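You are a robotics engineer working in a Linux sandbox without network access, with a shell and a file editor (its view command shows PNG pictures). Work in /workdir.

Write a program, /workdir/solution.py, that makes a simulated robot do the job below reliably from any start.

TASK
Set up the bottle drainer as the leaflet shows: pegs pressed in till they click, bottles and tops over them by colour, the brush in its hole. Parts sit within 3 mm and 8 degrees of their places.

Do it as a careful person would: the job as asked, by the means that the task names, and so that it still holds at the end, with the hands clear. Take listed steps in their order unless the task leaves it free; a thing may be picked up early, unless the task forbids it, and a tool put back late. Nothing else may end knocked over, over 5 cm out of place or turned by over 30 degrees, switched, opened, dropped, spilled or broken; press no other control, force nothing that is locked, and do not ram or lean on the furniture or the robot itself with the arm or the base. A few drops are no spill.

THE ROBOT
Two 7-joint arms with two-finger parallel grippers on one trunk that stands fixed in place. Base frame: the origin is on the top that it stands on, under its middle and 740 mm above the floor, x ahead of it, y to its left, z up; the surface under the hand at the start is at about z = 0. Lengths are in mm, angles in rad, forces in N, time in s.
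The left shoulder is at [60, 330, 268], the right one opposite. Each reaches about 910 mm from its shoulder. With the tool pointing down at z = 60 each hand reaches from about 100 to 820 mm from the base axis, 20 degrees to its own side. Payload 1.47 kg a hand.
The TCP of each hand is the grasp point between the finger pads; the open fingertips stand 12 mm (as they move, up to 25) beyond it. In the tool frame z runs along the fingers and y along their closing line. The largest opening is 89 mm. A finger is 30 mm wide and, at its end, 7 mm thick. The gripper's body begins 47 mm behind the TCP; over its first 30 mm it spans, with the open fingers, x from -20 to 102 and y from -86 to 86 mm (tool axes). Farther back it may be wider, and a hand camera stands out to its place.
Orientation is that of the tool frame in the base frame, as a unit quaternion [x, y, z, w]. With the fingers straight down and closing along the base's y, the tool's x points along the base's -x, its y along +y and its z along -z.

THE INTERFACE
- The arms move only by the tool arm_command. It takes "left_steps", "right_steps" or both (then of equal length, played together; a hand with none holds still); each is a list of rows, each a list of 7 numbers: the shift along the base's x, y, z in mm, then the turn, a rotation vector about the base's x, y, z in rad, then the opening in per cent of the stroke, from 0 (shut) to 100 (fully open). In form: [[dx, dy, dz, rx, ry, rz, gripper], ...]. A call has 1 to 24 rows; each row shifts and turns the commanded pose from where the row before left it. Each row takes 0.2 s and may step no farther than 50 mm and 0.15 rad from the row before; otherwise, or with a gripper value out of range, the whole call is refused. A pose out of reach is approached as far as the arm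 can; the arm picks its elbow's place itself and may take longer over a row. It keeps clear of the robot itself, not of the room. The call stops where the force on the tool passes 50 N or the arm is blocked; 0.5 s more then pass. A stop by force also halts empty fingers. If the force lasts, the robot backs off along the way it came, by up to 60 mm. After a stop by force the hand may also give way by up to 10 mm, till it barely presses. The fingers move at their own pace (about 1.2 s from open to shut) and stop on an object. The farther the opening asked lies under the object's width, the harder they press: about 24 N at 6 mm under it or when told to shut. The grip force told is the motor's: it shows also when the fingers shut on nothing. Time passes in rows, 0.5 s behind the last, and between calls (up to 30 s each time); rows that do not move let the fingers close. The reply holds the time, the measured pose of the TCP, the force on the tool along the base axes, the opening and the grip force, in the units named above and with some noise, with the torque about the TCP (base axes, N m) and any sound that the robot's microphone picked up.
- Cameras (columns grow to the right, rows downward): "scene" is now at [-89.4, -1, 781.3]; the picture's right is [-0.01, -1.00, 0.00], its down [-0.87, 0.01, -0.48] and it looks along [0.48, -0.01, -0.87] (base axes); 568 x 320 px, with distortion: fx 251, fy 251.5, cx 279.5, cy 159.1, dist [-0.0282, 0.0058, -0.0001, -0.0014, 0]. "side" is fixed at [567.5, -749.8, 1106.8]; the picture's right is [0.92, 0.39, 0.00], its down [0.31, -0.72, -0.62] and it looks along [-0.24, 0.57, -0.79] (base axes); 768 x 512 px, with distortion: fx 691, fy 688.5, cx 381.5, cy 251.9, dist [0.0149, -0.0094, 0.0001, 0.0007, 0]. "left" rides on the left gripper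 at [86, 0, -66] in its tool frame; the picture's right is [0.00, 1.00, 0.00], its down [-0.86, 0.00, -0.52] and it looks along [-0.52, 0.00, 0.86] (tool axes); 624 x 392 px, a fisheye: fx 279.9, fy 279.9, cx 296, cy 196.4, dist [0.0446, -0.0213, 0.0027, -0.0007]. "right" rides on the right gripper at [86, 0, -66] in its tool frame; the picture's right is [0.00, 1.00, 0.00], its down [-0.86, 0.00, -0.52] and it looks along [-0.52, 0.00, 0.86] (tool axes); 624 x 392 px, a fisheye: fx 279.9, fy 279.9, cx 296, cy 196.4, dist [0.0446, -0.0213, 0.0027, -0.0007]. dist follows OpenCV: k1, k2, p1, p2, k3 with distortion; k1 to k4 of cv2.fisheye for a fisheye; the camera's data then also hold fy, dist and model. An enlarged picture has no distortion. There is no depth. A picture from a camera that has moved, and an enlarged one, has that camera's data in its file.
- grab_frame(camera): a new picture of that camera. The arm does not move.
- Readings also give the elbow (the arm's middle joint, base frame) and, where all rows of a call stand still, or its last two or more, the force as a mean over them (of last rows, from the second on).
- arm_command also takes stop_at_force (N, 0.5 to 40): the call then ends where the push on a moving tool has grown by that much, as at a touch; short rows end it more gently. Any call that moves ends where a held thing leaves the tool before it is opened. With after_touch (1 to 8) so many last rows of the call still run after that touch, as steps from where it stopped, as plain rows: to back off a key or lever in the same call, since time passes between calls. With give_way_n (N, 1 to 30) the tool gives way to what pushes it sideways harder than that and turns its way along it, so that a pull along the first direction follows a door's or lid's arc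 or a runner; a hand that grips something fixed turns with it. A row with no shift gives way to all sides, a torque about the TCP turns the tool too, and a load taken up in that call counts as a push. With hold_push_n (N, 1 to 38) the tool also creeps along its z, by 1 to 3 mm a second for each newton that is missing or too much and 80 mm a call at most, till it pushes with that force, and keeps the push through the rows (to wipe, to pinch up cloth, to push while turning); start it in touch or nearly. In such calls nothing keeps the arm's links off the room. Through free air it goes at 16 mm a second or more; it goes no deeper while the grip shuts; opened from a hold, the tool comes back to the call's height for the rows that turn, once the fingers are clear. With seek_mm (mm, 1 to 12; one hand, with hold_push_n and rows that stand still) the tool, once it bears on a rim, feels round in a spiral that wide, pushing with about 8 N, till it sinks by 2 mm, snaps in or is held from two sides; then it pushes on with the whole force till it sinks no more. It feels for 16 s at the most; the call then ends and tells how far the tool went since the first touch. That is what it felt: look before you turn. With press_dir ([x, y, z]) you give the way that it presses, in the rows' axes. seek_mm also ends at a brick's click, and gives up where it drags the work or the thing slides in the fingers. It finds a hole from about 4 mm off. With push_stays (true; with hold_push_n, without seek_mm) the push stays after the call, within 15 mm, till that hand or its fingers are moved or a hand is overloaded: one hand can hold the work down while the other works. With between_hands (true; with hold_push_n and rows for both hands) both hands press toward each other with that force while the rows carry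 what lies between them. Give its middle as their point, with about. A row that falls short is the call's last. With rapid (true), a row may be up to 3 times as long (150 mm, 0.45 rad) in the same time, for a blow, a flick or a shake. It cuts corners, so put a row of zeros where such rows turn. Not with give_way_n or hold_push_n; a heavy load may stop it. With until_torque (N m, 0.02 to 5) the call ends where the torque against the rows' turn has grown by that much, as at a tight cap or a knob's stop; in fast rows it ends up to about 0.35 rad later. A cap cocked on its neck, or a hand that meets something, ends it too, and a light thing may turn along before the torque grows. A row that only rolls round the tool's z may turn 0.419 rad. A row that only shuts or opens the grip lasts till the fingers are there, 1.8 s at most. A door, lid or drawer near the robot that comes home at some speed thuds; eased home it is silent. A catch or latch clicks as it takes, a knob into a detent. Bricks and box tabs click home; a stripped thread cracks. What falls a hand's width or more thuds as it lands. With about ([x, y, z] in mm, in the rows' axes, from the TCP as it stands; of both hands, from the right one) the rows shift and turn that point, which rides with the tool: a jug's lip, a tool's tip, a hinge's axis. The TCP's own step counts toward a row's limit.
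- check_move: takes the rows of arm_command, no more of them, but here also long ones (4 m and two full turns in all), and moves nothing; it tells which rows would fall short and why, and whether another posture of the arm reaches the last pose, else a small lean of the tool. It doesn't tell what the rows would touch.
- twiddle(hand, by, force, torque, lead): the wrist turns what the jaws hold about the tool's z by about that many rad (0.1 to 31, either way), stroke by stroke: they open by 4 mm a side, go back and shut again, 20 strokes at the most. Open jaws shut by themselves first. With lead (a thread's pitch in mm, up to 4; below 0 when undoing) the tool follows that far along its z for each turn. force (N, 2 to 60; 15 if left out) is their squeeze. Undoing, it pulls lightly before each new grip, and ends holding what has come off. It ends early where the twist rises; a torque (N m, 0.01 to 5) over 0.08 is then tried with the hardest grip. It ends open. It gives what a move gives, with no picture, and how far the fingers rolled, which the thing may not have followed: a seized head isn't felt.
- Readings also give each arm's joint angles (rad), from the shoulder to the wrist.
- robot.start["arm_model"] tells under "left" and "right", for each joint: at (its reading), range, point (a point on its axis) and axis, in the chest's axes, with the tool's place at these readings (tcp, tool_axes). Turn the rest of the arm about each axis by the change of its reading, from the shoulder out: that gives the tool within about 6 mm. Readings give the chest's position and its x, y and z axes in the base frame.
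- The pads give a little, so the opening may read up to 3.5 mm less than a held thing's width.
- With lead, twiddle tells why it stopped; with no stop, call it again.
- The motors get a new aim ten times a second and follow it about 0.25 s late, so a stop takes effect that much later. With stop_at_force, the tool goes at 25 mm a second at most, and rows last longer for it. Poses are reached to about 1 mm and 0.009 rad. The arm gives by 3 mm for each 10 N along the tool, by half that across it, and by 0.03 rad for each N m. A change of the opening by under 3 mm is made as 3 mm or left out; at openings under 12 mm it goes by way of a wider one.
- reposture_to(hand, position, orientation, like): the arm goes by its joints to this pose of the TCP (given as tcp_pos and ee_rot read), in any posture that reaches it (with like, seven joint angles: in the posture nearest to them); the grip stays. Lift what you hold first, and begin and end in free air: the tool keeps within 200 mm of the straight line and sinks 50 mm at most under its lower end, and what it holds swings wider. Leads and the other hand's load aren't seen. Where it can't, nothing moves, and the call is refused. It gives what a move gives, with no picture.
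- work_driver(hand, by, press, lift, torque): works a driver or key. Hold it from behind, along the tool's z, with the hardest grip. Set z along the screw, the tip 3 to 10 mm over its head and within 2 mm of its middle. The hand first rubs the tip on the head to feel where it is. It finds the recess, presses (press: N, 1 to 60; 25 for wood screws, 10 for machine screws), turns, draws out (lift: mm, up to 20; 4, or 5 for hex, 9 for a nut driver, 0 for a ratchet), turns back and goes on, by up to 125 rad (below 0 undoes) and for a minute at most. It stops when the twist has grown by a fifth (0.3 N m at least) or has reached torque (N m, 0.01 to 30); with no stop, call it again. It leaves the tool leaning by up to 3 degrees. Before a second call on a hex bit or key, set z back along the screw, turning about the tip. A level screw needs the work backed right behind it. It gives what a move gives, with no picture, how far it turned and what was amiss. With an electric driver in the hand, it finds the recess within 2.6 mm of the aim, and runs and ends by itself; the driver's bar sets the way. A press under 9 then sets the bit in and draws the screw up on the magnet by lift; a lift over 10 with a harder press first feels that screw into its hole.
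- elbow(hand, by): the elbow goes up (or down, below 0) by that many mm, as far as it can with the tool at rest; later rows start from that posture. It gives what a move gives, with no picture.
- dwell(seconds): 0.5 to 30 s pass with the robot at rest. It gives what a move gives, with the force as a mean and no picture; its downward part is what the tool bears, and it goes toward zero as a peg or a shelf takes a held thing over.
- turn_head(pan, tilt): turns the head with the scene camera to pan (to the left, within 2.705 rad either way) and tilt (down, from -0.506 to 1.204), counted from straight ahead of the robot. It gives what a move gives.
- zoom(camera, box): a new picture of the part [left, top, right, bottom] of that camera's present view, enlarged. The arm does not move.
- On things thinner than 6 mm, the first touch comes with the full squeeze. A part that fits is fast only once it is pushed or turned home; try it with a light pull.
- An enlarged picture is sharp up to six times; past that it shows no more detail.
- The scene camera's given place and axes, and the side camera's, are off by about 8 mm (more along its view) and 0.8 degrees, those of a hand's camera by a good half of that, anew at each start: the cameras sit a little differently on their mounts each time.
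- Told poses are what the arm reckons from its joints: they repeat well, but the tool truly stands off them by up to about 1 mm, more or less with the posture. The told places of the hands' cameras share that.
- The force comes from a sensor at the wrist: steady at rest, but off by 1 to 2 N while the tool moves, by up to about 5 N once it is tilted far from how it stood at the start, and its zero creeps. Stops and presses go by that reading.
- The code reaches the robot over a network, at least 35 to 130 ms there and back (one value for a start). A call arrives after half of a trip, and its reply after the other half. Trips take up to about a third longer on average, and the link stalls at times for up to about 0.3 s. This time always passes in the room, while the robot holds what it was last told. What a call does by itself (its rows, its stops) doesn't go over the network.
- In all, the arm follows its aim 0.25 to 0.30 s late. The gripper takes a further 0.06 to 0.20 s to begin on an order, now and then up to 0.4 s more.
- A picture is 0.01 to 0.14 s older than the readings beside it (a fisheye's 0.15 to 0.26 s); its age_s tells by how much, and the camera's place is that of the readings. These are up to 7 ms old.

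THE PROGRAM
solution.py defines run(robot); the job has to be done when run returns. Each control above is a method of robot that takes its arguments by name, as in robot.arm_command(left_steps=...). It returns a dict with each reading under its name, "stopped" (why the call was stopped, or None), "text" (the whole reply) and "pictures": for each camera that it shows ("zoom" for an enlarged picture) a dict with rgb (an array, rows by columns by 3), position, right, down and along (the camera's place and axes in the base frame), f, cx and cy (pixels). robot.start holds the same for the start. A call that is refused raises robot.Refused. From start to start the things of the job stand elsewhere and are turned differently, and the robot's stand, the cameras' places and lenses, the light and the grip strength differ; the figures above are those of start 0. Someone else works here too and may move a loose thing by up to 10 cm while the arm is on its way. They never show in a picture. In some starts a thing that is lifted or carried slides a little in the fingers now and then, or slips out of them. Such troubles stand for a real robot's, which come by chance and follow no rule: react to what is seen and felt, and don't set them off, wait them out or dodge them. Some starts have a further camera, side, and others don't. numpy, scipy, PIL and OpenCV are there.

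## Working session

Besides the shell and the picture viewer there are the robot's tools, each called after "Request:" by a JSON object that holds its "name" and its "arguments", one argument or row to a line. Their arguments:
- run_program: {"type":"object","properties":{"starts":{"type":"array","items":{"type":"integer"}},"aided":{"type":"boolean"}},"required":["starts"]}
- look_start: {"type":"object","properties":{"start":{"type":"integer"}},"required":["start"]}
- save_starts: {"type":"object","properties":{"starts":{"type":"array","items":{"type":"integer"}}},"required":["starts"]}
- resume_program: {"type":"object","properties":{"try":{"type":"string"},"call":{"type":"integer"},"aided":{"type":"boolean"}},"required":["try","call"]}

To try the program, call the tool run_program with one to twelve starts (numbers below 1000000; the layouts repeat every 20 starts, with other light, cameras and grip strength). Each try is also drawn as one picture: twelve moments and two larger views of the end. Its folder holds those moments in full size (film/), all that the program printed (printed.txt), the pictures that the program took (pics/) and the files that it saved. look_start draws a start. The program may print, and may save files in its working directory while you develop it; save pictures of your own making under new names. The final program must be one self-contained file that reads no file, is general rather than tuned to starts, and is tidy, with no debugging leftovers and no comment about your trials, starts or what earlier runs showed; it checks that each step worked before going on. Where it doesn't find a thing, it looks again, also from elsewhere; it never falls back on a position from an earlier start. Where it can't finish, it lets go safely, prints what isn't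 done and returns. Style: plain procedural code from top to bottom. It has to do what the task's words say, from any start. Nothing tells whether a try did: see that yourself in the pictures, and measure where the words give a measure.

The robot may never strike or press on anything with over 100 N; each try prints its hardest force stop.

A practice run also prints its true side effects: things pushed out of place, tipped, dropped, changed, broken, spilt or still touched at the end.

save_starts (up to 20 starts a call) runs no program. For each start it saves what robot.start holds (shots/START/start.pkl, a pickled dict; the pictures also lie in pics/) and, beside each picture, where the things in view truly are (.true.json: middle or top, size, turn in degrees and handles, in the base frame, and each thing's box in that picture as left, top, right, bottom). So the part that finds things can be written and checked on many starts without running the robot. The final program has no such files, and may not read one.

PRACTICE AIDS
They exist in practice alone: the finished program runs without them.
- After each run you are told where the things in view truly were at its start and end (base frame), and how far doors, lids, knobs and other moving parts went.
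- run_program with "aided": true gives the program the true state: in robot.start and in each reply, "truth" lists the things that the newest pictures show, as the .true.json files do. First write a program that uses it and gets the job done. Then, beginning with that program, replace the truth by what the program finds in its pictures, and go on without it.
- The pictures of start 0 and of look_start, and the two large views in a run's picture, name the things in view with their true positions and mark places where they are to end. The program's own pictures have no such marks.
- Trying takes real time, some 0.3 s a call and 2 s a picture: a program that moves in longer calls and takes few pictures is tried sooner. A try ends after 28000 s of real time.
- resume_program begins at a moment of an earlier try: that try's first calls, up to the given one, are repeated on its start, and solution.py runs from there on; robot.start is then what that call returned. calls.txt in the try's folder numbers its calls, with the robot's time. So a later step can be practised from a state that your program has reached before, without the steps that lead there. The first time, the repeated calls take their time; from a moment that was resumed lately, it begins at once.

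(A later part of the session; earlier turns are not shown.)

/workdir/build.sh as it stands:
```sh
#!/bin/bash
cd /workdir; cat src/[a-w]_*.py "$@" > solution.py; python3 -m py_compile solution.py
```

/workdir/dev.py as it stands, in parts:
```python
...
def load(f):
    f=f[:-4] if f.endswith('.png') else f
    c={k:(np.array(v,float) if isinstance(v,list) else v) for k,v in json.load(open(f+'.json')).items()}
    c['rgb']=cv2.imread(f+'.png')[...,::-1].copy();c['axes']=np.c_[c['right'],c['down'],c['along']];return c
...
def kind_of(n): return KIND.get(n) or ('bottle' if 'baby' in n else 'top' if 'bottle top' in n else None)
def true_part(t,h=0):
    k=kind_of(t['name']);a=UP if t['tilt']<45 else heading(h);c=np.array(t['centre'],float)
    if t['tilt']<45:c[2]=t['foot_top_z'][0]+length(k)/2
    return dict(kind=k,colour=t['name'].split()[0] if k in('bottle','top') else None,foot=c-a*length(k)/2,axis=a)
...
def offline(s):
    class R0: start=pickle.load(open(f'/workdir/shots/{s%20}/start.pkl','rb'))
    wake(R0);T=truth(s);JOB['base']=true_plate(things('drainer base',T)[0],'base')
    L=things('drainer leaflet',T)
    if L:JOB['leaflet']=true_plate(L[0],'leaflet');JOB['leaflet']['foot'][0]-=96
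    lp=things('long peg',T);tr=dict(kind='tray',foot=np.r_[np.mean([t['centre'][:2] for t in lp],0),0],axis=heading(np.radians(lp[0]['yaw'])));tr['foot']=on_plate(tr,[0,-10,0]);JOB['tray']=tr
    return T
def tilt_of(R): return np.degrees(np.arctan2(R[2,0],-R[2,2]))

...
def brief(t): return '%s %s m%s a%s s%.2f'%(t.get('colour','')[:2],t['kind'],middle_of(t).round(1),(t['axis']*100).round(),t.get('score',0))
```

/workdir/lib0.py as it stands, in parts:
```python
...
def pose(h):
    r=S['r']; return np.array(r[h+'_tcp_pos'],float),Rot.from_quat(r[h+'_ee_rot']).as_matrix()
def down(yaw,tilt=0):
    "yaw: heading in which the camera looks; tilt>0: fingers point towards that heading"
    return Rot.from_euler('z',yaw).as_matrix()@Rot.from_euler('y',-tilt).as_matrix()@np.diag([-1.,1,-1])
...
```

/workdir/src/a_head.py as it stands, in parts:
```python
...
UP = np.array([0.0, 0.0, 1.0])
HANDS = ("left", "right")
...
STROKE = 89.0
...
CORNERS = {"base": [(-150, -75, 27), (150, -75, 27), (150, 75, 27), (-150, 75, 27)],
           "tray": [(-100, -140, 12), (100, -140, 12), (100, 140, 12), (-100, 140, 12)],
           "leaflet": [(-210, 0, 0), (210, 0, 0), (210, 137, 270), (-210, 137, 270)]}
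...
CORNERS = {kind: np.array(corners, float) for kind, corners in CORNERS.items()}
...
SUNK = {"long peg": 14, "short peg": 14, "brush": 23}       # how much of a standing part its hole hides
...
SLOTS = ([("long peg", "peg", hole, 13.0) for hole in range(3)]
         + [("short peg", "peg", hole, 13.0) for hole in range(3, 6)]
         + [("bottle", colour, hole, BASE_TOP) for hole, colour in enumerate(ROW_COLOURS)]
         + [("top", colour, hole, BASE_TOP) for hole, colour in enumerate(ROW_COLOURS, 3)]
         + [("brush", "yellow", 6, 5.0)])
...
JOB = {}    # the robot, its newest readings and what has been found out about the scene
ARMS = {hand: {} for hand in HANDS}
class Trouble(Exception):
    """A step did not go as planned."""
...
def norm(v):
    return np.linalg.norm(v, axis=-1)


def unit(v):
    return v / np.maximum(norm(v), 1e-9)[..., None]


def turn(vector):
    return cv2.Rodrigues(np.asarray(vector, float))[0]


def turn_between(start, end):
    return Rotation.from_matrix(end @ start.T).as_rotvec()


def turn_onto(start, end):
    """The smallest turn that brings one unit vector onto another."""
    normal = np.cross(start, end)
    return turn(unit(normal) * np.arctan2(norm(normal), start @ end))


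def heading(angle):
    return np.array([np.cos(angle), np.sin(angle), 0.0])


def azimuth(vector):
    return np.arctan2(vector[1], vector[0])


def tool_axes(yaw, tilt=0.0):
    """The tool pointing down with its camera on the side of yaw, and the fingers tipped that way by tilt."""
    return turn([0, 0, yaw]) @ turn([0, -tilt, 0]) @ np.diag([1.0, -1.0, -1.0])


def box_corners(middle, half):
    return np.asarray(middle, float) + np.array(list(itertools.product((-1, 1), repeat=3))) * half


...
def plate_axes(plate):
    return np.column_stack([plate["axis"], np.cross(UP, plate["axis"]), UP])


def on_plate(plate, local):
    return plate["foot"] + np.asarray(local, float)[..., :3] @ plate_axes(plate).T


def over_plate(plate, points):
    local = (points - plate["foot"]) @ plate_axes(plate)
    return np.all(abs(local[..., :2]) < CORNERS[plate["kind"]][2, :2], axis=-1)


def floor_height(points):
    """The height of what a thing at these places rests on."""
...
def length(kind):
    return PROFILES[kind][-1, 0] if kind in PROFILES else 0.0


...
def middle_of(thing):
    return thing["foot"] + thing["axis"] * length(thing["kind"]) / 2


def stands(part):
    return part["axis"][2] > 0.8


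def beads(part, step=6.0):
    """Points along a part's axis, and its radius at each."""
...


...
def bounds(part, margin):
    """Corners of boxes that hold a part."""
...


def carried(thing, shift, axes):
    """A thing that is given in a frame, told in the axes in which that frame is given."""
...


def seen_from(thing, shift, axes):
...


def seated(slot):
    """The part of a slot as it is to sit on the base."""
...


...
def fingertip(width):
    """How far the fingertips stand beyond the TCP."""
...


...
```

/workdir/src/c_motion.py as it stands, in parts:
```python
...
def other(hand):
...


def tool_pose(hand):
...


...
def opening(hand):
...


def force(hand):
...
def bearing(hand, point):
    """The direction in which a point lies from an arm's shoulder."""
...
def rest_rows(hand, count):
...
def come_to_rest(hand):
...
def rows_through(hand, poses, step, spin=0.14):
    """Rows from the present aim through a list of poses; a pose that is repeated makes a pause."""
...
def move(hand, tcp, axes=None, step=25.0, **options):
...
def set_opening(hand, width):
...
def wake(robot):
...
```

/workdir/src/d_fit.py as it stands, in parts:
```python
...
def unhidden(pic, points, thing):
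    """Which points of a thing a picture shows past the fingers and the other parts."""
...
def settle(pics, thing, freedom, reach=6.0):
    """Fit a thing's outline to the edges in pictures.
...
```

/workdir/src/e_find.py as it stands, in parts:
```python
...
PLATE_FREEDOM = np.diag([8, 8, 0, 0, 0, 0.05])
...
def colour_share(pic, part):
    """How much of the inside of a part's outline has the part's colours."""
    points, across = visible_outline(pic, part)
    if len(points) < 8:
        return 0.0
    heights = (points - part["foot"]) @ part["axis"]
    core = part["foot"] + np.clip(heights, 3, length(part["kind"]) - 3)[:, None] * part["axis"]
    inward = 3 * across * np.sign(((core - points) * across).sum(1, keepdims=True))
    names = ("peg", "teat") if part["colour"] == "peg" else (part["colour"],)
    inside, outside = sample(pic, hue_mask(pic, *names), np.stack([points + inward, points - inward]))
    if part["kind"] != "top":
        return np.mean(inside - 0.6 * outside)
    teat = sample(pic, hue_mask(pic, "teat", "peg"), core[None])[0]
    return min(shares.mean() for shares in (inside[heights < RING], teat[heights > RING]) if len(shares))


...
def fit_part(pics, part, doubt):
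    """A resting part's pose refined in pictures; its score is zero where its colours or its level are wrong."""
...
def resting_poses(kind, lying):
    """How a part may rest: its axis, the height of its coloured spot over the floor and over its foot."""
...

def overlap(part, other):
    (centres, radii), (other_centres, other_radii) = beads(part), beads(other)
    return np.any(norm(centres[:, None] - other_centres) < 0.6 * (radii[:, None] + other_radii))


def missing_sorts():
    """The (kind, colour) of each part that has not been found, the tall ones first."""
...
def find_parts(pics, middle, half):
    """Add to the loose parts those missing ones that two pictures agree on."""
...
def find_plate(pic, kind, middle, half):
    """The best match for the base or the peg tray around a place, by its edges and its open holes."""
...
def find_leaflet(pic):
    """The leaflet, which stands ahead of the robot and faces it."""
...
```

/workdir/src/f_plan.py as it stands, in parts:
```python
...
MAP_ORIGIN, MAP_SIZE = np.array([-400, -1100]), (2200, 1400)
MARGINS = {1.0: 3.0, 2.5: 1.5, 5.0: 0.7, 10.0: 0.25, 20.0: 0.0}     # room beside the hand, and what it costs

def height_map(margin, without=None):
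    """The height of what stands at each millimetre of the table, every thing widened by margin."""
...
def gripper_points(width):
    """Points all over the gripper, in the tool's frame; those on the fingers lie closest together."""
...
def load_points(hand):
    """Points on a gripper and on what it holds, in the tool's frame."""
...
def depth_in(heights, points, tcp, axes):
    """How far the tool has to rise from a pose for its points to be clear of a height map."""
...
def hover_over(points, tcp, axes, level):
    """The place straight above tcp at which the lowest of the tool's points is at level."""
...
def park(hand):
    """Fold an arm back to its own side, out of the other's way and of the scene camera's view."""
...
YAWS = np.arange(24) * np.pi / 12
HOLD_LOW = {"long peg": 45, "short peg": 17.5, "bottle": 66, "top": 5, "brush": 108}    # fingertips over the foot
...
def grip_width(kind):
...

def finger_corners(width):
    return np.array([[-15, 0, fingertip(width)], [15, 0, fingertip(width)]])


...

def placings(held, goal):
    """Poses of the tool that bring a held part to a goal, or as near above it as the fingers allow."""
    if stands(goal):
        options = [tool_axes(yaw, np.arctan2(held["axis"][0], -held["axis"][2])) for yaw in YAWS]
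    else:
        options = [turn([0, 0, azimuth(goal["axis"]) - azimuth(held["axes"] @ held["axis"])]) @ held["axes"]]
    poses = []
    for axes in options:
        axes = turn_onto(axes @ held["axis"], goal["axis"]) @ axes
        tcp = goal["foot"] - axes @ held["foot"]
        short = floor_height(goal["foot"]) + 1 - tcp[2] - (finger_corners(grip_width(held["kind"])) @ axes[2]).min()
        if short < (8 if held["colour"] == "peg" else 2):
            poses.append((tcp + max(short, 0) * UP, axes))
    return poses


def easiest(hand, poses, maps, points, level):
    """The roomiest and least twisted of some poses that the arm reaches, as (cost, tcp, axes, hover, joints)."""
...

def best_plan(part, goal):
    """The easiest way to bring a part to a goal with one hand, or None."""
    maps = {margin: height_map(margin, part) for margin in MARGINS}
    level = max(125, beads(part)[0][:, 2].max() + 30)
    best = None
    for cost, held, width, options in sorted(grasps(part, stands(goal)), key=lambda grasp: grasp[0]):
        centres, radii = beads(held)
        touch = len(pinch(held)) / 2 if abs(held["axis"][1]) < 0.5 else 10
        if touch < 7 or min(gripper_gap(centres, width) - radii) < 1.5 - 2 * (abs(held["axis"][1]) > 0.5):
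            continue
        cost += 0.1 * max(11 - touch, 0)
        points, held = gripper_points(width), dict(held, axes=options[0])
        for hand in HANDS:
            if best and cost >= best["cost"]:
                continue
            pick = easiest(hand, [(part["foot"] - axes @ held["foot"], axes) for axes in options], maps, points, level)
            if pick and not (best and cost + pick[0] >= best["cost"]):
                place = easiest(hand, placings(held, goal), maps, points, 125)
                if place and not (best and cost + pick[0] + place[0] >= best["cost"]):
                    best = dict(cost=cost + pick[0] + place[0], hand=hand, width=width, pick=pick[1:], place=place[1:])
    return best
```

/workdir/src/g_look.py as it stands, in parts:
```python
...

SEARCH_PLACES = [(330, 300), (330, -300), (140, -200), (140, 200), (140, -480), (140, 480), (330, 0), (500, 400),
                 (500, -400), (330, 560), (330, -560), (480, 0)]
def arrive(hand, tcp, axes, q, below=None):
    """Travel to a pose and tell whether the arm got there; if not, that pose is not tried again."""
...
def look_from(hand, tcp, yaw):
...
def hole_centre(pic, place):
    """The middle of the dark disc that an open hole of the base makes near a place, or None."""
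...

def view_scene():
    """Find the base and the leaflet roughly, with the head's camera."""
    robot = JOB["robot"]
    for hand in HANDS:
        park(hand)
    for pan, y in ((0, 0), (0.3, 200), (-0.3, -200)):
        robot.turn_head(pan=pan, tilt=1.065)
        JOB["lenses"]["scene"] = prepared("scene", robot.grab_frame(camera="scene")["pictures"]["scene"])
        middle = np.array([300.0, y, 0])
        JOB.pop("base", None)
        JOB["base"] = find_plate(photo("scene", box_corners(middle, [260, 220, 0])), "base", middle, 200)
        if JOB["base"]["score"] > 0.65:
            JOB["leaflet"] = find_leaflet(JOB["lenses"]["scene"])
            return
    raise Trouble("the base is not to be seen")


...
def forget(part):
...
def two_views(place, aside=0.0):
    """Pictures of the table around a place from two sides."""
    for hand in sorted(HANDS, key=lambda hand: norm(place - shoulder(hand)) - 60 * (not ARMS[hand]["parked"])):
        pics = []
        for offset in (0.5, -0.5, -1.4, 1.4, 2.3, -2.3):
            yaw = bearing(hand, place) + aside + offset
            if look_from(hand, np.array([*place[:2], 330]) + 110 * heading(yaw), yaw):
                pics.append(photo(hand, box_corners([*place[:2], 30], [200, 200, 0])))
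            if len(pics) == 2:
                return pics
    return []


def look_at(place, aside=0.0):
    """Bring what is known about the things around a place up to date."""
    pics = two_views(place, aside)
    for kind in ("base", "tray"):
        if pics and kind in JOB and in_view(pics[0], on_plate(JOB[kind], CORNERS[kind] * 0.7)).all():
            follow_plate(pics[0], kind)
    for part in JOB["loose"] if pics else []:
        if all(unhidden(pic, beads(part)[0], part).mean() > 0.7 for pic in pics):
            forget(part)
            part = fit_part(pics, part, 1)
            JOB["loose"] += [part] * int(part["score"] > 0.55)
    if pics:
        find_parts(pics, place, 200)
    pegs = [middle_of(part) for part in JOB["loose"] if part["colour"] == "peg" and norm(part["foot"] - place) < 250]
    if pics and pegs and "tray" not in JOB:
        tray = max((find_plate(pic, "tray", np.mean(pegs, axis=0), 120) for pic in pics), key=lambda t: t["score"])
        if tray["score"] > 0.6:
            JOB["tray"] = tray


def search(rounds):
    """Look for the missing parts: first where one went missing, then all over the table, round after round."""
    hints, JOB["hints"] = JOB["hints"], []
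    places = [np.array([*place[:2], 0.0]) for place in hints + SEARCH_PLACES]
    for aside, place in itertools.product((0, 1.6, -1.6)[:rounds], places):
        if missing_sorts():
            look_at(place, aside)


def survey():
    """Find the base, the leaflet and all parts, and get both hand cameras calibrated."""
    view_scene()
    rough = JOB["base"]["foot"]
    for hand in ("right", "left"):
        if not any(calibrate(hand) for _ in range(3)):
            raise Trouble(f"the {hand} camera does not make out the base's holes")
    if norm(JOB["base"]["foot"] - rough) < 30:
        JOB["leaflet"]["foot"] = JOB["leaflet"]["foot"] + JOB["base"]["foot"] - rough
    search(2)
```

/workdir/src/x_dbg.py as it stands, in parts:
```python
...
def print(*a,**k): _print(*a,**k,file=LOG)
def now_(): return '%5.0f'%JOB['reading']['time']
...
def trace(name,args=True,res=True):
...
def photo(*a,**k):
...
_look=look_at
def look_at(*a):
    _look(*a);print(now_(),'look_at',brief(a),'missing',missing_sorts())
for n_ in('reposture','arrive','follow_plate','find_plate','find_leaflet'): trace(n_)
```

View /workdir/tmp/m.png

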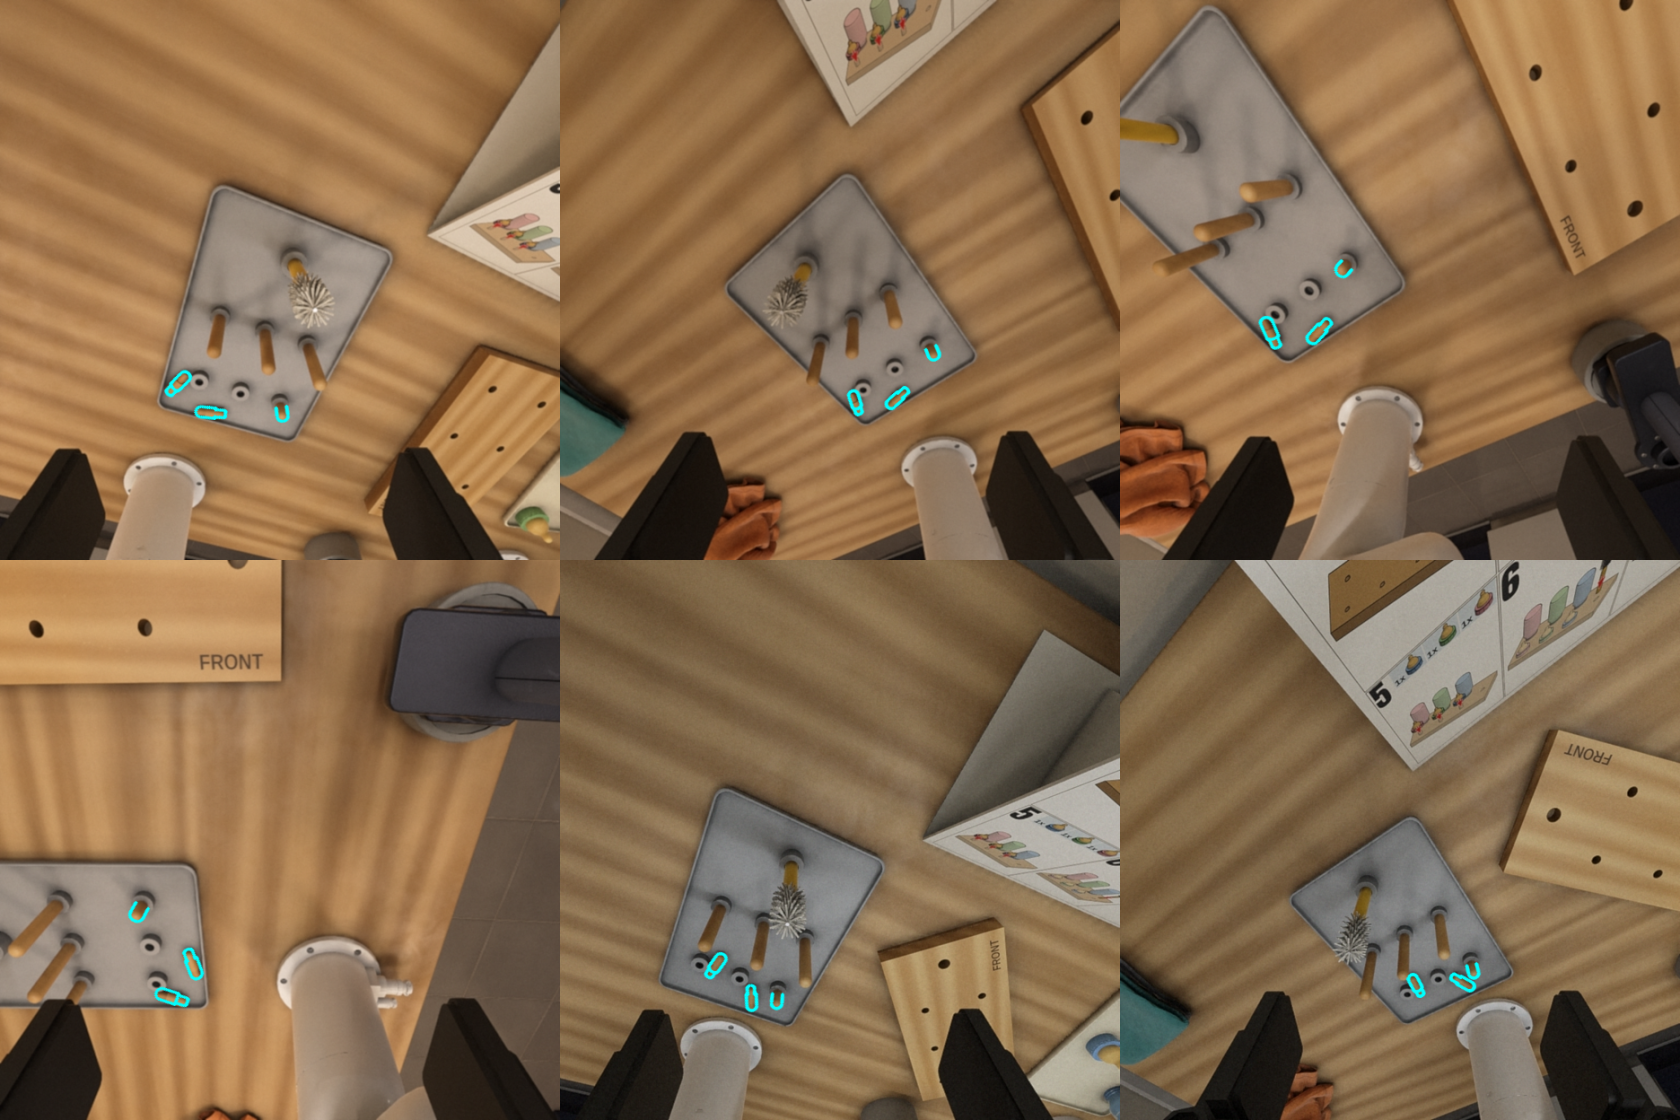

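```bash
cd /workdir && python3 - <<'EOF'
p='src/g_look.py';s=open(p).read()
s=s.replace('''        JOB.pop("base", None)
        JOB["base"] = find_plate(photo("scene", box_corners(middle, [260, 220, 0])), "base", middle, 200)
        if JOB["base"]["score"] > 0.65:
            JOB["leaflet"] = find_leaflet(JOB["lenses"]["scene"])
            return
    raise Trouble("the base is not to be seen")
''','''        bases.append(find_plate(photo("scene", box_corners(middle, [260, 220, 0])), "base", middle, 200))
        leaflets.append(find_leaflet(JOB["lenses"]["scene"]))
        JOB["rough"] = [max(plates, key=lambda plate: plate["score"]) for plates in (bases, leaflets)]
''')
s=s.replace('''def view_scene():
    """Find the base and the leaflet roughly, with the head's camera."""
    robot = JOB["robot"]
''','''def view_scene():
    """The base and the leaflet as the head's camera sees them."""
    robot, bases, leaflets = JOB["robot"], [], []
''').replace('''        JOB["rough"] = [max(plates, key=lambda plate: plate["score"]) for plates in (bases, leaflets)]
''','''        if min(bases[-1]["score"], leaflets[-1]["score"]) > 0.75:
            break
    return [max(plates, key=lambda plate: plate["score"]) for plates in (bases, leaflets)]
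''').replace('''    view_scene()
    rough = JOB["base"]["foot"]
''','''    JOB["base"], JOB["leaflet"] = view_scene()
    rough = JOB["base"]["foot"]
''')
s=s.replace("pics.append(photo(hand, box_corners([*place[:2], 30], [200, 200, 0])))","pics.append(photo(hand, [place + 25 * UP + 170 * heading(angle) for angle in YAWS]))")
a=s.index('def look_at(');b=s.index('def survey')
s=s[:a]+'''def look_at(place, aside=0.0):
    """Bring what is known about the things around a place up to date."""
    pics = two_views(place, aside)
    if not pics:
        return
    for kind in ("base", "tray"):
        if kind in JOB and norm(JOB[kind]["foot"] - place) < 110:
            follow_plate(pics[0], kind)
    for part in list(JOB["loose"]):
        if all(unhidden(pic, beads(part)[0], part).mean() > 0.7 for pic in pics):
            forget(part)
            part = fit_part(pics, part, 1)
            if part["score"] > 0.55:
                JOB["loose"].append(part)
    find_parts(pics, place, 190)
    pegs = [middle_of(part) for part in JOB["loose"] if part["colour"] == "peg" and norm(part["foot"] - place) < 220]
    if pegs and "tray" not in JOB:
        tray = max((find_plate(pic, "tray", np.mean(pegs, axis=0), 120) for pic in pics), key=lambda t: t["score"])
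        if tray["score"] > 0.6:
            JOB["tray"] = tray


def search(rounds):
    """Look for the missing parts: first where one went missing, then all over the table, round after round."""
    hints, JOB["hints"] = JOB["hints"], []
    for aside in (0, 1.6, -1.6)[:rounds]:
        for index, place in enumerate(hints + SEARCH_PLACES):
            if index == len(hints) + 2 and "tray" in JOB and ("short peg", "peg") in missing_sorts():
                look_at(on_plate(JOB["tray"], [0, -50, 0]), aside)
            if missing_sorts():
                look_at(np.array([*place[:2], 0.0]), aside)


'''+s[b:]
s=s.replace("SEARCH_PLACES = [(330, 300), (330, -300),","SEARCH_PLACES = [(310, 320), (310, -280),")
open(p,'w').write(s)
p='src/e_find.py';s=open(p).read()
s=s.replace("inward = 3 * across","inward = 4.5 * across")
s=s.replace('''def overlap(part, other):
''','''def overlap(part, other):
    """Whether two parts would take up the same room; bottles and tops are hollow and go over pegs."""
    if part["kind"] in ("bottle", "top") and other["colour"] == "peg" and "score" not in other:
        return False
''')
open(p,'w').write(s)
p='src/f_plan.py';s=open(p).read()
s=s.replace("MARGINS = {","HOVER = 125.0                                                       # how low a hand or its load stays between jobs\nMARGINS = {")
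s=s.replace("level = max(125,","level = max(HOVER,").replace("maps, points, 125)","maps, points, HOVER)")
s=s.replace('''def placings(held, goal):''','''def line_up(held, goal, axes):
    """The tool's pose that puts a held part at a goal, turned as little as may be from axes."""
    axes = turn_onto(axes @ held["axis"], goal["axis"]) @ axes
    return goal["foot"] - axes @ held["foot"], axes


def placings(held, goal):''').replace('''    for axes in options:
        axes = turn_onto(axes @ held["axis"], goal["axis"]) @ axes
        tcp = goal["foot"] - axes @ held["foot"]
        short = floor_height(goal["foot"]) + 1 - tcp[2] - (finger_corners(grip_width(held["kind"])) @ axes[2]).min()
        if short < (8 if held["colour"] == "peg" else 2):
''','''    for tcp, axes in (line_up(held, goal, axes) for axes in options):
        short = floor_height(goal["foot"]) + 0.3 - tcp[2] - (finger_corners(span(held)) @ axes[2]).min()
        if short < (7.3 if held["colour"] == "peg" and stands(goal) else 2):
''').replace('''def finger_corners(width):''','''def end_on(held):
    """Whether a part is held by its two ends."""
    return abs(held["axis"][1]) > 0.5


def span(held):
    return length(held["kind"]) if end_on(held) else grip_width(held["kind"])


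def finger_corners(width):''').replace('''if abs(held["axis"][1]) < 0.5 else 10''','''if not end_on(held) else 10''').replace('''2 * (abs(held["axis"][1]) > 0.5)''','''2 * end_on(held)''')
s=s.rstrip()+'''


def stations(part):
    """Clear places at which a part could be put down for another grasp."""
    spots = [middle_of(part) + 60 * heading(angle) for angle in YAWS[::6]] + [middle_of(part)]
    if part["colour"] == "peg" and "tray" in JOB:
        spots = list(on_plate(JOB["tray"], [(55, 60, 0), (-55, 60, 0), (28, -35, 0), (-28, -35, 0)])) + spots
    heights, poses = height_map(8, part), resting_poses(part["kind"], part["colour"] == "peg" or not stands(part))
    for spot, (axis, level, height) in itertools.product(spots, poses[::max(len(poses) // 12, 1)]):
        floor = floor_height(spot)
        station = dict(part, foot=np.array([*spot[:2], floor + level]) - height * axis, axis=axis)
        corners = bounds(station, 0) * [1, 1, 0]
        if depth_in(heights, corners, floor * UP, np.eye(3)) < 0.5 and np.all(floor_height(corners) == floor):
            yield station


def relay_plan(part, goal):
    """A plan and its goal: to put a part down where it can be taken for its true goal. Or None."""
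    best = None
    for station in stations(part):
        onward = best_plan(station, goal, part)
        plan = onward and (not best or onward["cost"] < best["cost"]) and best_plan(part, station)
        if plan and (not best or plan["cost"] + onward["cost"] < best["cost"]):
            best = dict(plan, cost=plan["cost"] + onward["cost"], station=station)
    return best


'''
s=s.replace('''def best_plan(part, goal):
    """The easiest way to bring a part to a goal with one hand, or None."""
    maps = {margin: height_map(margin, part) for margin in MARGINS}''','''def best_plan(part, goal, without=None):
    """The easiest way to bring a part to a goal with one hand, or None."""
    maps = {margin: height_map(margin, without or part) for margin in MARGINS}''')
open(p,'w').write(s)
EOF
cat > src/h_hands.py <<'EOF'
# ---------------------------------------------------------------- taking and setting down

def clear_above(hover, axes, points):
    """The place at or over hover at which the tool's points are well above all things near them."""
    return hover + max(depth_in(height_map(12), points, hover, axes) + 12, 0) * UP


def come_over(hand, tcp, axes, hover, q):
    """Bring an empty hand, wide open so that its camera sees between the fingers, over a pose."""
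    set_opening(hand, STROKE)
    if not arrive(hand, clear_above(hover, axes, gripper_points(STROKE)), axes, q, tcp):
        raise Trouble(f"the {hand} hand does not get over that place")


def descend(hand, tcp, axes):
    """Go to over a pose and gently down to it; tell whether nothing was in the way."""
    move(hand, np.array([*tcp[:2], ARMS[hand]["aim"][0][2]]), axes)
    return move(hand, tcp + 12 * UP, step=20, stop_at_force=4) and move(hand, tcp, step=2, stop_at_force=4)


def rise(hand):
    tcp, axes = ARMS[hand]["aim"]
    points = load_points(hand) if ARMS[hand]["held"] else gripper_points(STROKE)
    top = clear_above(hover_over(points, tcp, axes, HOVER), axes, points)
    low = tcp + min(24, top[2] - tcp[2]) * UP
    rows = rows_through(hand, [(low, axes)], 8)
    command(hand, rows + [[*((top - low) / 6), *rows[0][3:]]] * 6)


def feel_down(hand, tcp, axes, limit):
    """Step down to a little under a pose, giving way to side forces.

    It ends at a click, where the push passes limit(height over the pose), or before the fingers touch down.
    """
    come_to_rest(hand)
    zero, JOB["clicked"] = force(hand), False
    lowest_tcp = max(floor_height(tcp) + 0.8 - (finger_corners(opening(hand)) @ axes[2]).min(), tcp[2] - 7)
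    for _ in range(45):
        (now, now_axes), load = tool_pose(hand), force(hand) - zero
        if JOB["clicked"] or load[2] > limit(now[2] - tcp[2]) or now[2] < lowest_tcp + 0.7:
            break
        aside = 0.5 * load[:2] * (norm(load[:2]) > 0.8)
        if not command(hand, [[*aside, -1.5, *(0.7 * turn_between(now_axes, axes)), ARMS[hand]["grip"]]]):
            break
    return tool_pose(hand)[0][2] - tcp[2]


def grip(hand, part, tcp, axes, width):
    """Go down to a pose and shut the fingers on a part."""
    set_opening(hand, width)
    if not descend(hand, tcp, axes):
        JOB["barred"].append((hand, tcp, axes))
        raise Trouble(f"the fingers met something on their way to the {part['kind']}")
    set_opening(hand, 0)
    held = seen_from(part, *tool_pose(hand))
    if not -4.5 < opening(hand) - span(held) < 2.5:
        set_opening(hand, width)
        raise Trouble(f"the fingers did not shut on the {part['kind']}")
    axis = unit(held["axis"] * ([0, 1, 0] if end_on(held) else [1, 0, 1]))
    ARMS[hand]["held"] = dict(held, axis=axis, foot=middle_of(held) * [1, 0, 1] - axis * length(part["kind"]) / 2,
                              lifted=True, axes=axes, home=part, width=opening(hand), open=width)


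def take(part, plan):
    """Pick a part up as planned, after a close look; tell whether it was near enough to the plan's place."""
    hand, (tcp, axes, hover, q) = plan["hand"], plan["pick"]
    come_over(hand, tcp, axes, hover, q)
    pic = photo(hand, bounds(part, 40))
    forget(part)
    JOB["hints"].insert(0, middle_of(part))
    seen = fit_part([pic], part, 0.3)
    if seen["score"] < 0.5:
        raise Trouble(f"the {part['kind']} is not where it was")
    if "tray" in JOB and over_plate(JOB["tray"], middle_of(seen)) and not stands(seen):
        JOB["tray"] = settle([pic], JOB["tray"], PLATE_FREEDOM / 4, 4)
    if max(norm(seen["foot"] - part["foot"]), norm(middle_of(seen) - middle_of(part))) > 3:
        JOB["loose"].append(seen)
        JOB["hints"].pop(0)
        return False
    spin = turn([0, 0, 0 if stands(part) else azimuth(seen["axis"]) - azimuth(part["axis"])])
    grip(hand, seen, middle_of(seen) + spin @ (tcp - middle_of(part)), spin @ axes, plan["width"])
    rise(hand)
    JOB["hints"].pop(0)
    return True


def follow_held(hand, pic):
    """Bring the pose of the held part, which may have slid or swung in the fingers, up to date from a picture."""
    tcp, axes = pic["tool"]
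    part = carried(ARMS[hand]["held"], tcp, axes)
    lever = middle_of(part) - (tcp + 12 * axes[:, 2])
    freedom = np.array([[*(0.7 * axes[:, 0]), 0, 0, 0], [*(0.3 * axes[:, 1]), 0, 0, 0], [*(2 * axes[:, 2]), 0, 0, 0],
                        [0, 0, 5, 0, 0, 0], 0.02 * np.r_[np.cross(axes[:, 1], lever), axes[:, 1]]])
    seen = settle([pic], part, freedom)
    if seen["score"] > 0.5:
        ARMS[hand]["held"] = seen_from(seen, tcp, axes)


def carry_over(hand, goal):
    """Bring the held part over a goal, turned so that the hand has room there."""
    held, maps = ARMS[hand]["held"], {margin: height_map(margin) for margin in MARGINS}
    for _ in range(5):
        place = easiest(hand, placings(held, goal), maps, gripper_points(held["open"]), HOVER)
        if not place:
            break
        _, tcp, axes, hover, q = place
        points = load_points(hand)
        if arrive(hand, clear_above(hover_over(points, hover, axes, HOVER), axes, points), axes, q, tcp):
            return
    raise Trouble(f"the {held['kind']} cannot be carried there")


def lower(hand, goal, press=False):
    """Lower the held part onto or into a goal; give the height that it stays short of it."""
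    tcp, axes = line_up(ARMS[hand]["held"], goal, ARMS[hand]["aim"][1])
    entry = SUNK.get(goal["kind"], 0) * stands(goal)
    if not descend(hand, tcp + (entry + 3) * UP, axes):
        return tool_pose(hand)[0][2] - tcp[2]
    return feel_down(hand, tcp, axes, lambda short: 32 if press and short < 12 else 7 if entry else 2.5)


def let_go(hand):
    """Ease the push, open the fingers and rise; give the part where it was left."""
    held = ARMS[hand]["held"]
    move(hand, *tool_pose(hand))
    part = carried({key: held[key] for key in ("kind", "colour", "foot", "axis")}, *tool_pose(hand))
    ARMS[hand]["held"] = None
    set_opening(hand, held["open"])
    rise(hand)
    set_opening(hand, STROKE)
    return part


def put_down(hand, goal):
    """Put the held part down at a free place."""
    carry_over(hand, goal)
    follow_held(hand, photo(hand, bounds(carried(ARMS[hand]["held"], *tool_pose(hand)), 12)))
    lower(hand, goal)
    JOB["loose"].append(dict(let_go(hand), score=1.0))


EOF
cat > src/i_job.py <<'EOF'
# ---------------------------------------------------------------- the leaflet's steps

def name_of(slot):
    kind, colour, hole, _ = SLOTS[slot]
    return f"{kind} in hole {hole + 1}" if colour == "peg" else f"{colour} {kind}"


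def check_base(hand):
    """Look whether the base is still where it was, and how a held part sits; tell whether the base is."""
    before, held = on_plate(JOB["base"], CORNERS["base"]), ARMS[hand]["held"]
    pic = photo(hand, before)
    if not follow_plate(pic, "base", 0.65):
        for yaw in bearing(hand, JOB["base"]["foot"]) + np.array([0, 1.5, -1.5]):
            if look_from(hand, JOB["base"]["foot"] + 340 * UP + 60 * heading(yaw), yaw) and follow_plate(
                    photo(hand, box_corners(JOB["base"]["foot"], [230, 230, 0])), "base", 0.55):
                return None
        raise Trouble("the base is not to be seen")
    if held:
        follow_held(hand, photo(hand, bounds(carried(held, *tool_pose(hand)), 12)))
    return pic if norm(on_plate(JOB["base"], CORNERS["base"]) - before).max() < 8 else None


def press_home(slot, shut):
    """Press on a peg that stands in its hole, gripped from above or with shut fingertips; tell whether it is home."""
    goal = seated(slot)
    kind, width = goal["kind"], 0 if shut else grip_width(goal["kind"]) + 10
    height = length(kind) + fingertip(0) if shut else HOLD_LOW[kind] + fingertip(grip_width(kind))
    maps = {margin: height_map(margin) for margin in MARGINS}
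    poses = [(goal["foot"] + height * UP, tool_axes(yaw)) for yaw in YAWS]
    options = [(easiest(hand, poses, maps, gripper_points(width), HOVER + 20), hand) for hand in HANDS]
    options = [(pose[0] + ARMS[hand]["parked"], hand, pose[1:]) for pose, hand in options if pose]
    if not options:
        raise Trouble(f"no hand gets at the {kind} from above")
    _, hand, (tcp, axes, hover, q) = min(options, key=lambda option: option[:2])
    come_over(hand, tcp, axes, hover, q)
    if not check_base(hand):
        return False
    goal = seated(slot)
    peg = settle([photo(hand, bounds(goal, 20))], dict(goal, foot=goal["foot"] + 4 * UP),
                 np.diag([0.3, 0.3, 6, 0.01, 0.01, 0]), 8)
    if peg["score"] < 0.5:
        JOB["started"] = False
        JOB["hints"].insert(0, goal["foot"])
        raise Trouble(f"the {kind} does not stand in its hole")
    if peg["foot"][2] < goal["foot"][2] + 1:
        return True
    tcp, proud = goal["foot"] + height * UP, (peg["foot"] - goal["foot"])[2]
    if shut:
        set_opening(hand, 0)
        if descend(hand, tcp + (proud + 3) * UP, axes):
            feel_down(hand, tcp, axes, lambda short: 40)
        move(hand, *tool_pose(hand))
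        rise(hand)
    else:
        grip(hand, peg, tcp + proud * UP, axes, width)
        feel_down(hand, tcp, axes, lambda short: 32)
        let_go(hand)
    return JOB["clicked"]


def sits_well(hand, slot):
    """Whether a bottle, a top or the brush is seen at its place; if it is seen beside it, it counts as loose again."""
    goal = seated(slot)
    seen = settle([photo(hand, bounds(goal, 25))], goal, np.diag([5, 5, 0.3, 0.02, 0.02, 0]))
    off = norm(np.array([seen["foot"], middle_of(seen)]) - [goal["foot"], middle_of(goal)]).max()
    if seen["score"] < 0.5:
        JOB["hints"].insert(0, goal["foot"])
    elif off > (4 if goal["kind"] == "brush" else 2):
        JOB["loose"].append(seen)
    else:
        return True
    return False


def install(hand, slot):
    """Bring the held part to its place on the base; tell whether it is done with."""
    kind, press = SLOTS[slot][0], SLOTS[slot][1] == "peg"
    for miss in [np.zeros(3)] * 3 + [1.3 * heading(angle) for angle in np.arange(6) * 2 * np.pi / 3 + [0, 0, 0, 1, 1, 1]]:
        carry_over(hand, seated(slot))
        pic = check_base(hand)
        if not pic:
            continue
        goal = seated(slot)
        hole = hole_centre(pic, goal["foot"]) if kind in SUNK else None
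        if hole is not None and norm((hole - goal["foot"])[:2]) < 2:
            goal["foot"][:2] = hole[:2]
        short = lower(hand, dict(goal, foot=goal["foot"] + miss), press)
        if press and (JOB["clicked"] or short < 9):
            let_go(hand)
            JOB["started"] = True
            return JOB["clicked"]
        if not press and short < (12 if kind == "brush" else 5):
            let_go(hand)
            return sits_well(hand, slot)
        rise(hand)
    raise Trouble(f"the {kind} does not go into its place")


def fetch(slot):
    """Take up a part for a slot and give the hand that holds it; or do a step toward that and give None."""
    if not any((part["kind"], part["colour"]) == SLOTS[slot][:2] for part in JOB["loose"]) or JOB["hints"]:
        search(3)
    parts = [part for part in JOB["loose"] if (part["kind"], part["colour"]) == SLOTS[slot][:2]]
    if not parts:
        raise Trouble(f"no {SLOTS[slot][0]} is to be seen")
    for planner in (best_plan, relay_plan):
        plans = [(part, planner(part, seated(slot))) for part in parts]
        plans = [(plan["cost"] + 5 * (not stands(part)), part, plan) for part, plan in plans if plan]
        if plans:
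            _, part, plan = min(plans, key=lambda option: option[0])
            if not take(part, plan):
                return None
            if "station" not in plan:
                return plan["hand"]
            return put_down(plan["hand"], plan["station"])
    JOB["barred"] = []
    raise Trouble(f"there is no way to take the {SLOTS[slot][0]}")


def recover():
    """After trouble: put a held part back, and get the hands up."""
    for hand, arm in ARMS.items():
        try:
            if not arm["parked"]:
                rise(hand)
            if arm["held"]:
                put_down(hand, arm["held"]["home"])
        except Trouble as trouble:
            print("While recovering:", trouble)


def fill(slot):
    """Do one step of the leaflet; tell whether it worked."""
    JOB["barred"], JOB["started"], presses = [], False, 0
    for _ in range(14):
        try:
            if JOB["started"]:
                presses += 1
                done = press_home(slot, shut=presses > 1)
            else:
                hand = fetch(slot)
                done = hand and install(hand, slot)
        except Trouble as trouble:
            print(f"{name_of(slot)}: {trouble}")
            recover()
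            continue
        if done:
            JOB["filled"].append(slot)
            return True
    return False


def run(robot):
    wake(robot)
    try:
        survey()
        for slot in range(len(SLOTS)):
            if not fill(slot):
                break
    except Trouble as trouble:
        print("Stopped:", trouble)
    for hand in HANDS:
        park(hand)
    undone = [name_of(slot) for slot in range(len(SLOTS)) if slot not in JOB["filled"]]
    print("Not done: " + ", ".join(undone) if undone else "The drainer is set up.")
EOF
cat >> src/x_dbg.py <<'EOF'
for n_ in('take','grip','lower','let_go','press_home','sits_well','install','fill','descend'): trace(n_)
def truth_near(p):
    T=[t for t in JOB['reading'].get('truth',[]) if 'centre' in t and p['kind'].split()[-1] in t['name']]
    if not T: return ''
    t=min(T,key=lambda t:norm(middle_of(p)-t['centre']));return 'TRUE d%s tilt%s z%s'%(np.array(t['centre'])-middle_of(p),t.get('tilt'),t.get('foot_top_z'))
_fh=follow_held
def follow_held(h,pic):
    a=ARMS[h]['held'];_fh(h,pic);b=ARMS[h]['held'];command(h,rest_rows(h,2))
    print(now_(),'held',a['kind'],'foot',a['foot'],'->',b['foot'],'dax',(b['axis']-a['axis'])*100,'s%.2f'%b.get('score',0),'same' if a is b else '',truth_near(carried(b,*tool_pose(h))))
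_fd=feel_down
def feel_down(h,tcp,axes,limit):
    global command
    c=command;L=[]
    def cc(*a,**k):
        r=c(*a,**k);L.append('%.1f:%.0f,%.0f,%.0f'%(tool_pose(h)[0][2]-tcp[2],*force(h)));return r
    command=cc
    try: return _fd(h,tcp,axes,limit)
    finally: command=c;print(now_(),'feel',*L,'dxy',(tool_pose(h)[0]-tcp)[:2],'CLICK' if JOB['clicked'] else '')
_fp=follow_plate
def follow_plate(pic,kind,*a):
    r=_fp(pic,kind,*a);print('      ',brief(JOB[kind]));return r
_bp=take
def take(part,plan):
    print(now_(),'PLAN',brief(part),plan['hand'],'cost %.1f w%.0f'%(plan['cost'],plan['width']),'pick',brief(plan['pick'][:2]),'place',brief(plan['place'][:2]),'station '+brief(plan['station']) if 'station' in plan else '');return _bp(part,plan)
EOF
sed -i "s/for n_ in('reposture','arrive','follow_plate','find_plate','find_leaflet'): trace(n_)/for n_ in('reposture','find_plate','find_leaflet'): trace(n_)/" src/x_dbg.py
./build.sh src/x_dbg.py; cat > t11.py <<'EOF'
from dev import *
import time,collections
np.random.seed(int(sys.argv[1]));C=collections.Counter()
for s in range(20):
    T=offline(s);JOB['loose']=[true_part(t) for t in T if kind_of(t['name']) in('brush','bottle','top')];JOB['filled']=[0,1,2,3]
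    H=height_map(2.0)
    while 1:
        a=heading(np.random.rand()*6.28);m=on_plate(JOB['tray'],[np.random.uniform(-90,90),np.random.uniform(-130,-10),10.9]);p=dict(kind='short peg',colour='peg',foot=m-20*a,axis=a)
        c,r=beads(p,2);n=np.cross(UP,a);pts=np.vstack([c+n*r[:,None],c-n*r[:,None],c])*[1,1,0]
        if depth_in(H,pts,4*UP,np.eye(3))<.5:break
    JOB['loose'].append(p);t0=time.time();pl=best_plan(p,seated(4));k='direct'
    if not pl:pl=relay_plan(p,seated(4));k='relay' if pl else 'none'
    C[k]+=1;print(s,k,((m-JOB['tray']['foot'])@plate_axes(JOB['tray']))[:2].round(),pl and '%s t%d w%d c%.1f'%(pl['hand'],tilt_of(pl['pick'][1]),pl['width'],pl['cost']),'%.0fs'%(time.time()-t0),flush=True)
print(C)
EOF
(timeout 550 python3 t11.py 1 > tmp/t11.txt 2>&1 &)
```

```text
(no output)
```

Request:
{"name": "run_program", "arguments": {
  "starts": [2],
  "aided": true
}}

```text
start 2: the program ran to its end; ended at 1312 s after 818 calls; force stops 0; side effects: none; picture: runs/015_start2/film.png
truly, at the start (base frame, mm): drainer base middle [278.0, 49.0, 14.0], turned -132.0 degrees; pink baby bottle middle [293.0, -311.0, 57.0], turned -90.0 degrees; pink bottle top middle [381.0, -224.0, 30.0], turned -90.0 degrees; green baby bottle middle [381.0, -312.0, 57.0], turned -90.0 degrees; green bottle top middle [119.0, -233.0, 26.0], turned 71.0 degrees; blue baby bottle middle [182.0, -343.0, 57.0], turned -4.0 degrees; blue bottle top middle [293.0, -223.0, 30.0], turned -90.0 degrees; teat brush middle [385.0, 330.0, 79.0], turned -90.0 degrees; long peg middle [300.0, 385.0, 54.0], turned -90.0 degrees; long peg middle [300.0, 330.0, 54.0], turned -90.0 degrees; long peg middle [300.0, 275.0, 54.0], turned -90.0 degrees; short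 peg middle [255.0, 370.0, 11.0], turned 132.0 degrees; short peg middle [210.0, 330.0, 24.0], turned -90.0 degrees; short peg middle [210.0, 275.0, 24.0], turned -90.0 degrees; drainer leaflet middle [559.0, 4.0, 133.0], turned -89.0 degrees; grey tray middle [290.0, 330.0, 13.0], turned -90.0 degrees
truly, at the end (base frame, mm): drainer base middle [278.0, 49.0, 14.0], turned -132.0 degrees; pink baby bottle middle [378.0, 108.0, 80.0], turned -91.0 degrees; pink bottle top middle [381.0, -224.0, 30.0], turned -90.0 degrees; green baby bottle middle [324.0, 49.0, 80.0], turned -135.0 degrees; green bottle top middle [119.0, -233.0, 26.0], turned 71.0 degrees; blue baby bottle middle [182.0, -343.0, 57.0], turned -4.0 degrees; blue bottle top middle [293.0, -223.0, 30.0], turned -90.0 degrees; teat brush middle [384.0, 330.0, 79.0], turned -90.0 degrees; long peg middle [325.0, 46.0, 67.0], turned 165.0 degrees; long peg middle [271.0, -12.0, 63.0], turned -90.0 degrees; long peg middle [378.0, 107.0, 63.0], turned -90.0 degrees; short peg middle [215.0, 39.0, 33.0], turned -91.0 degrees; short peg middle [268.0, 98.0, 33.0], turned 105.0 degrees; short peg middle [322.0, 158.0, 33.0], turned -90.0 degrees; glass brush middle [300.0, -735.0, 99.0], turned -90.0 degrees; steel beaker middle [215.0, -735.0, 57.0], turned -90.0 degrees
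```

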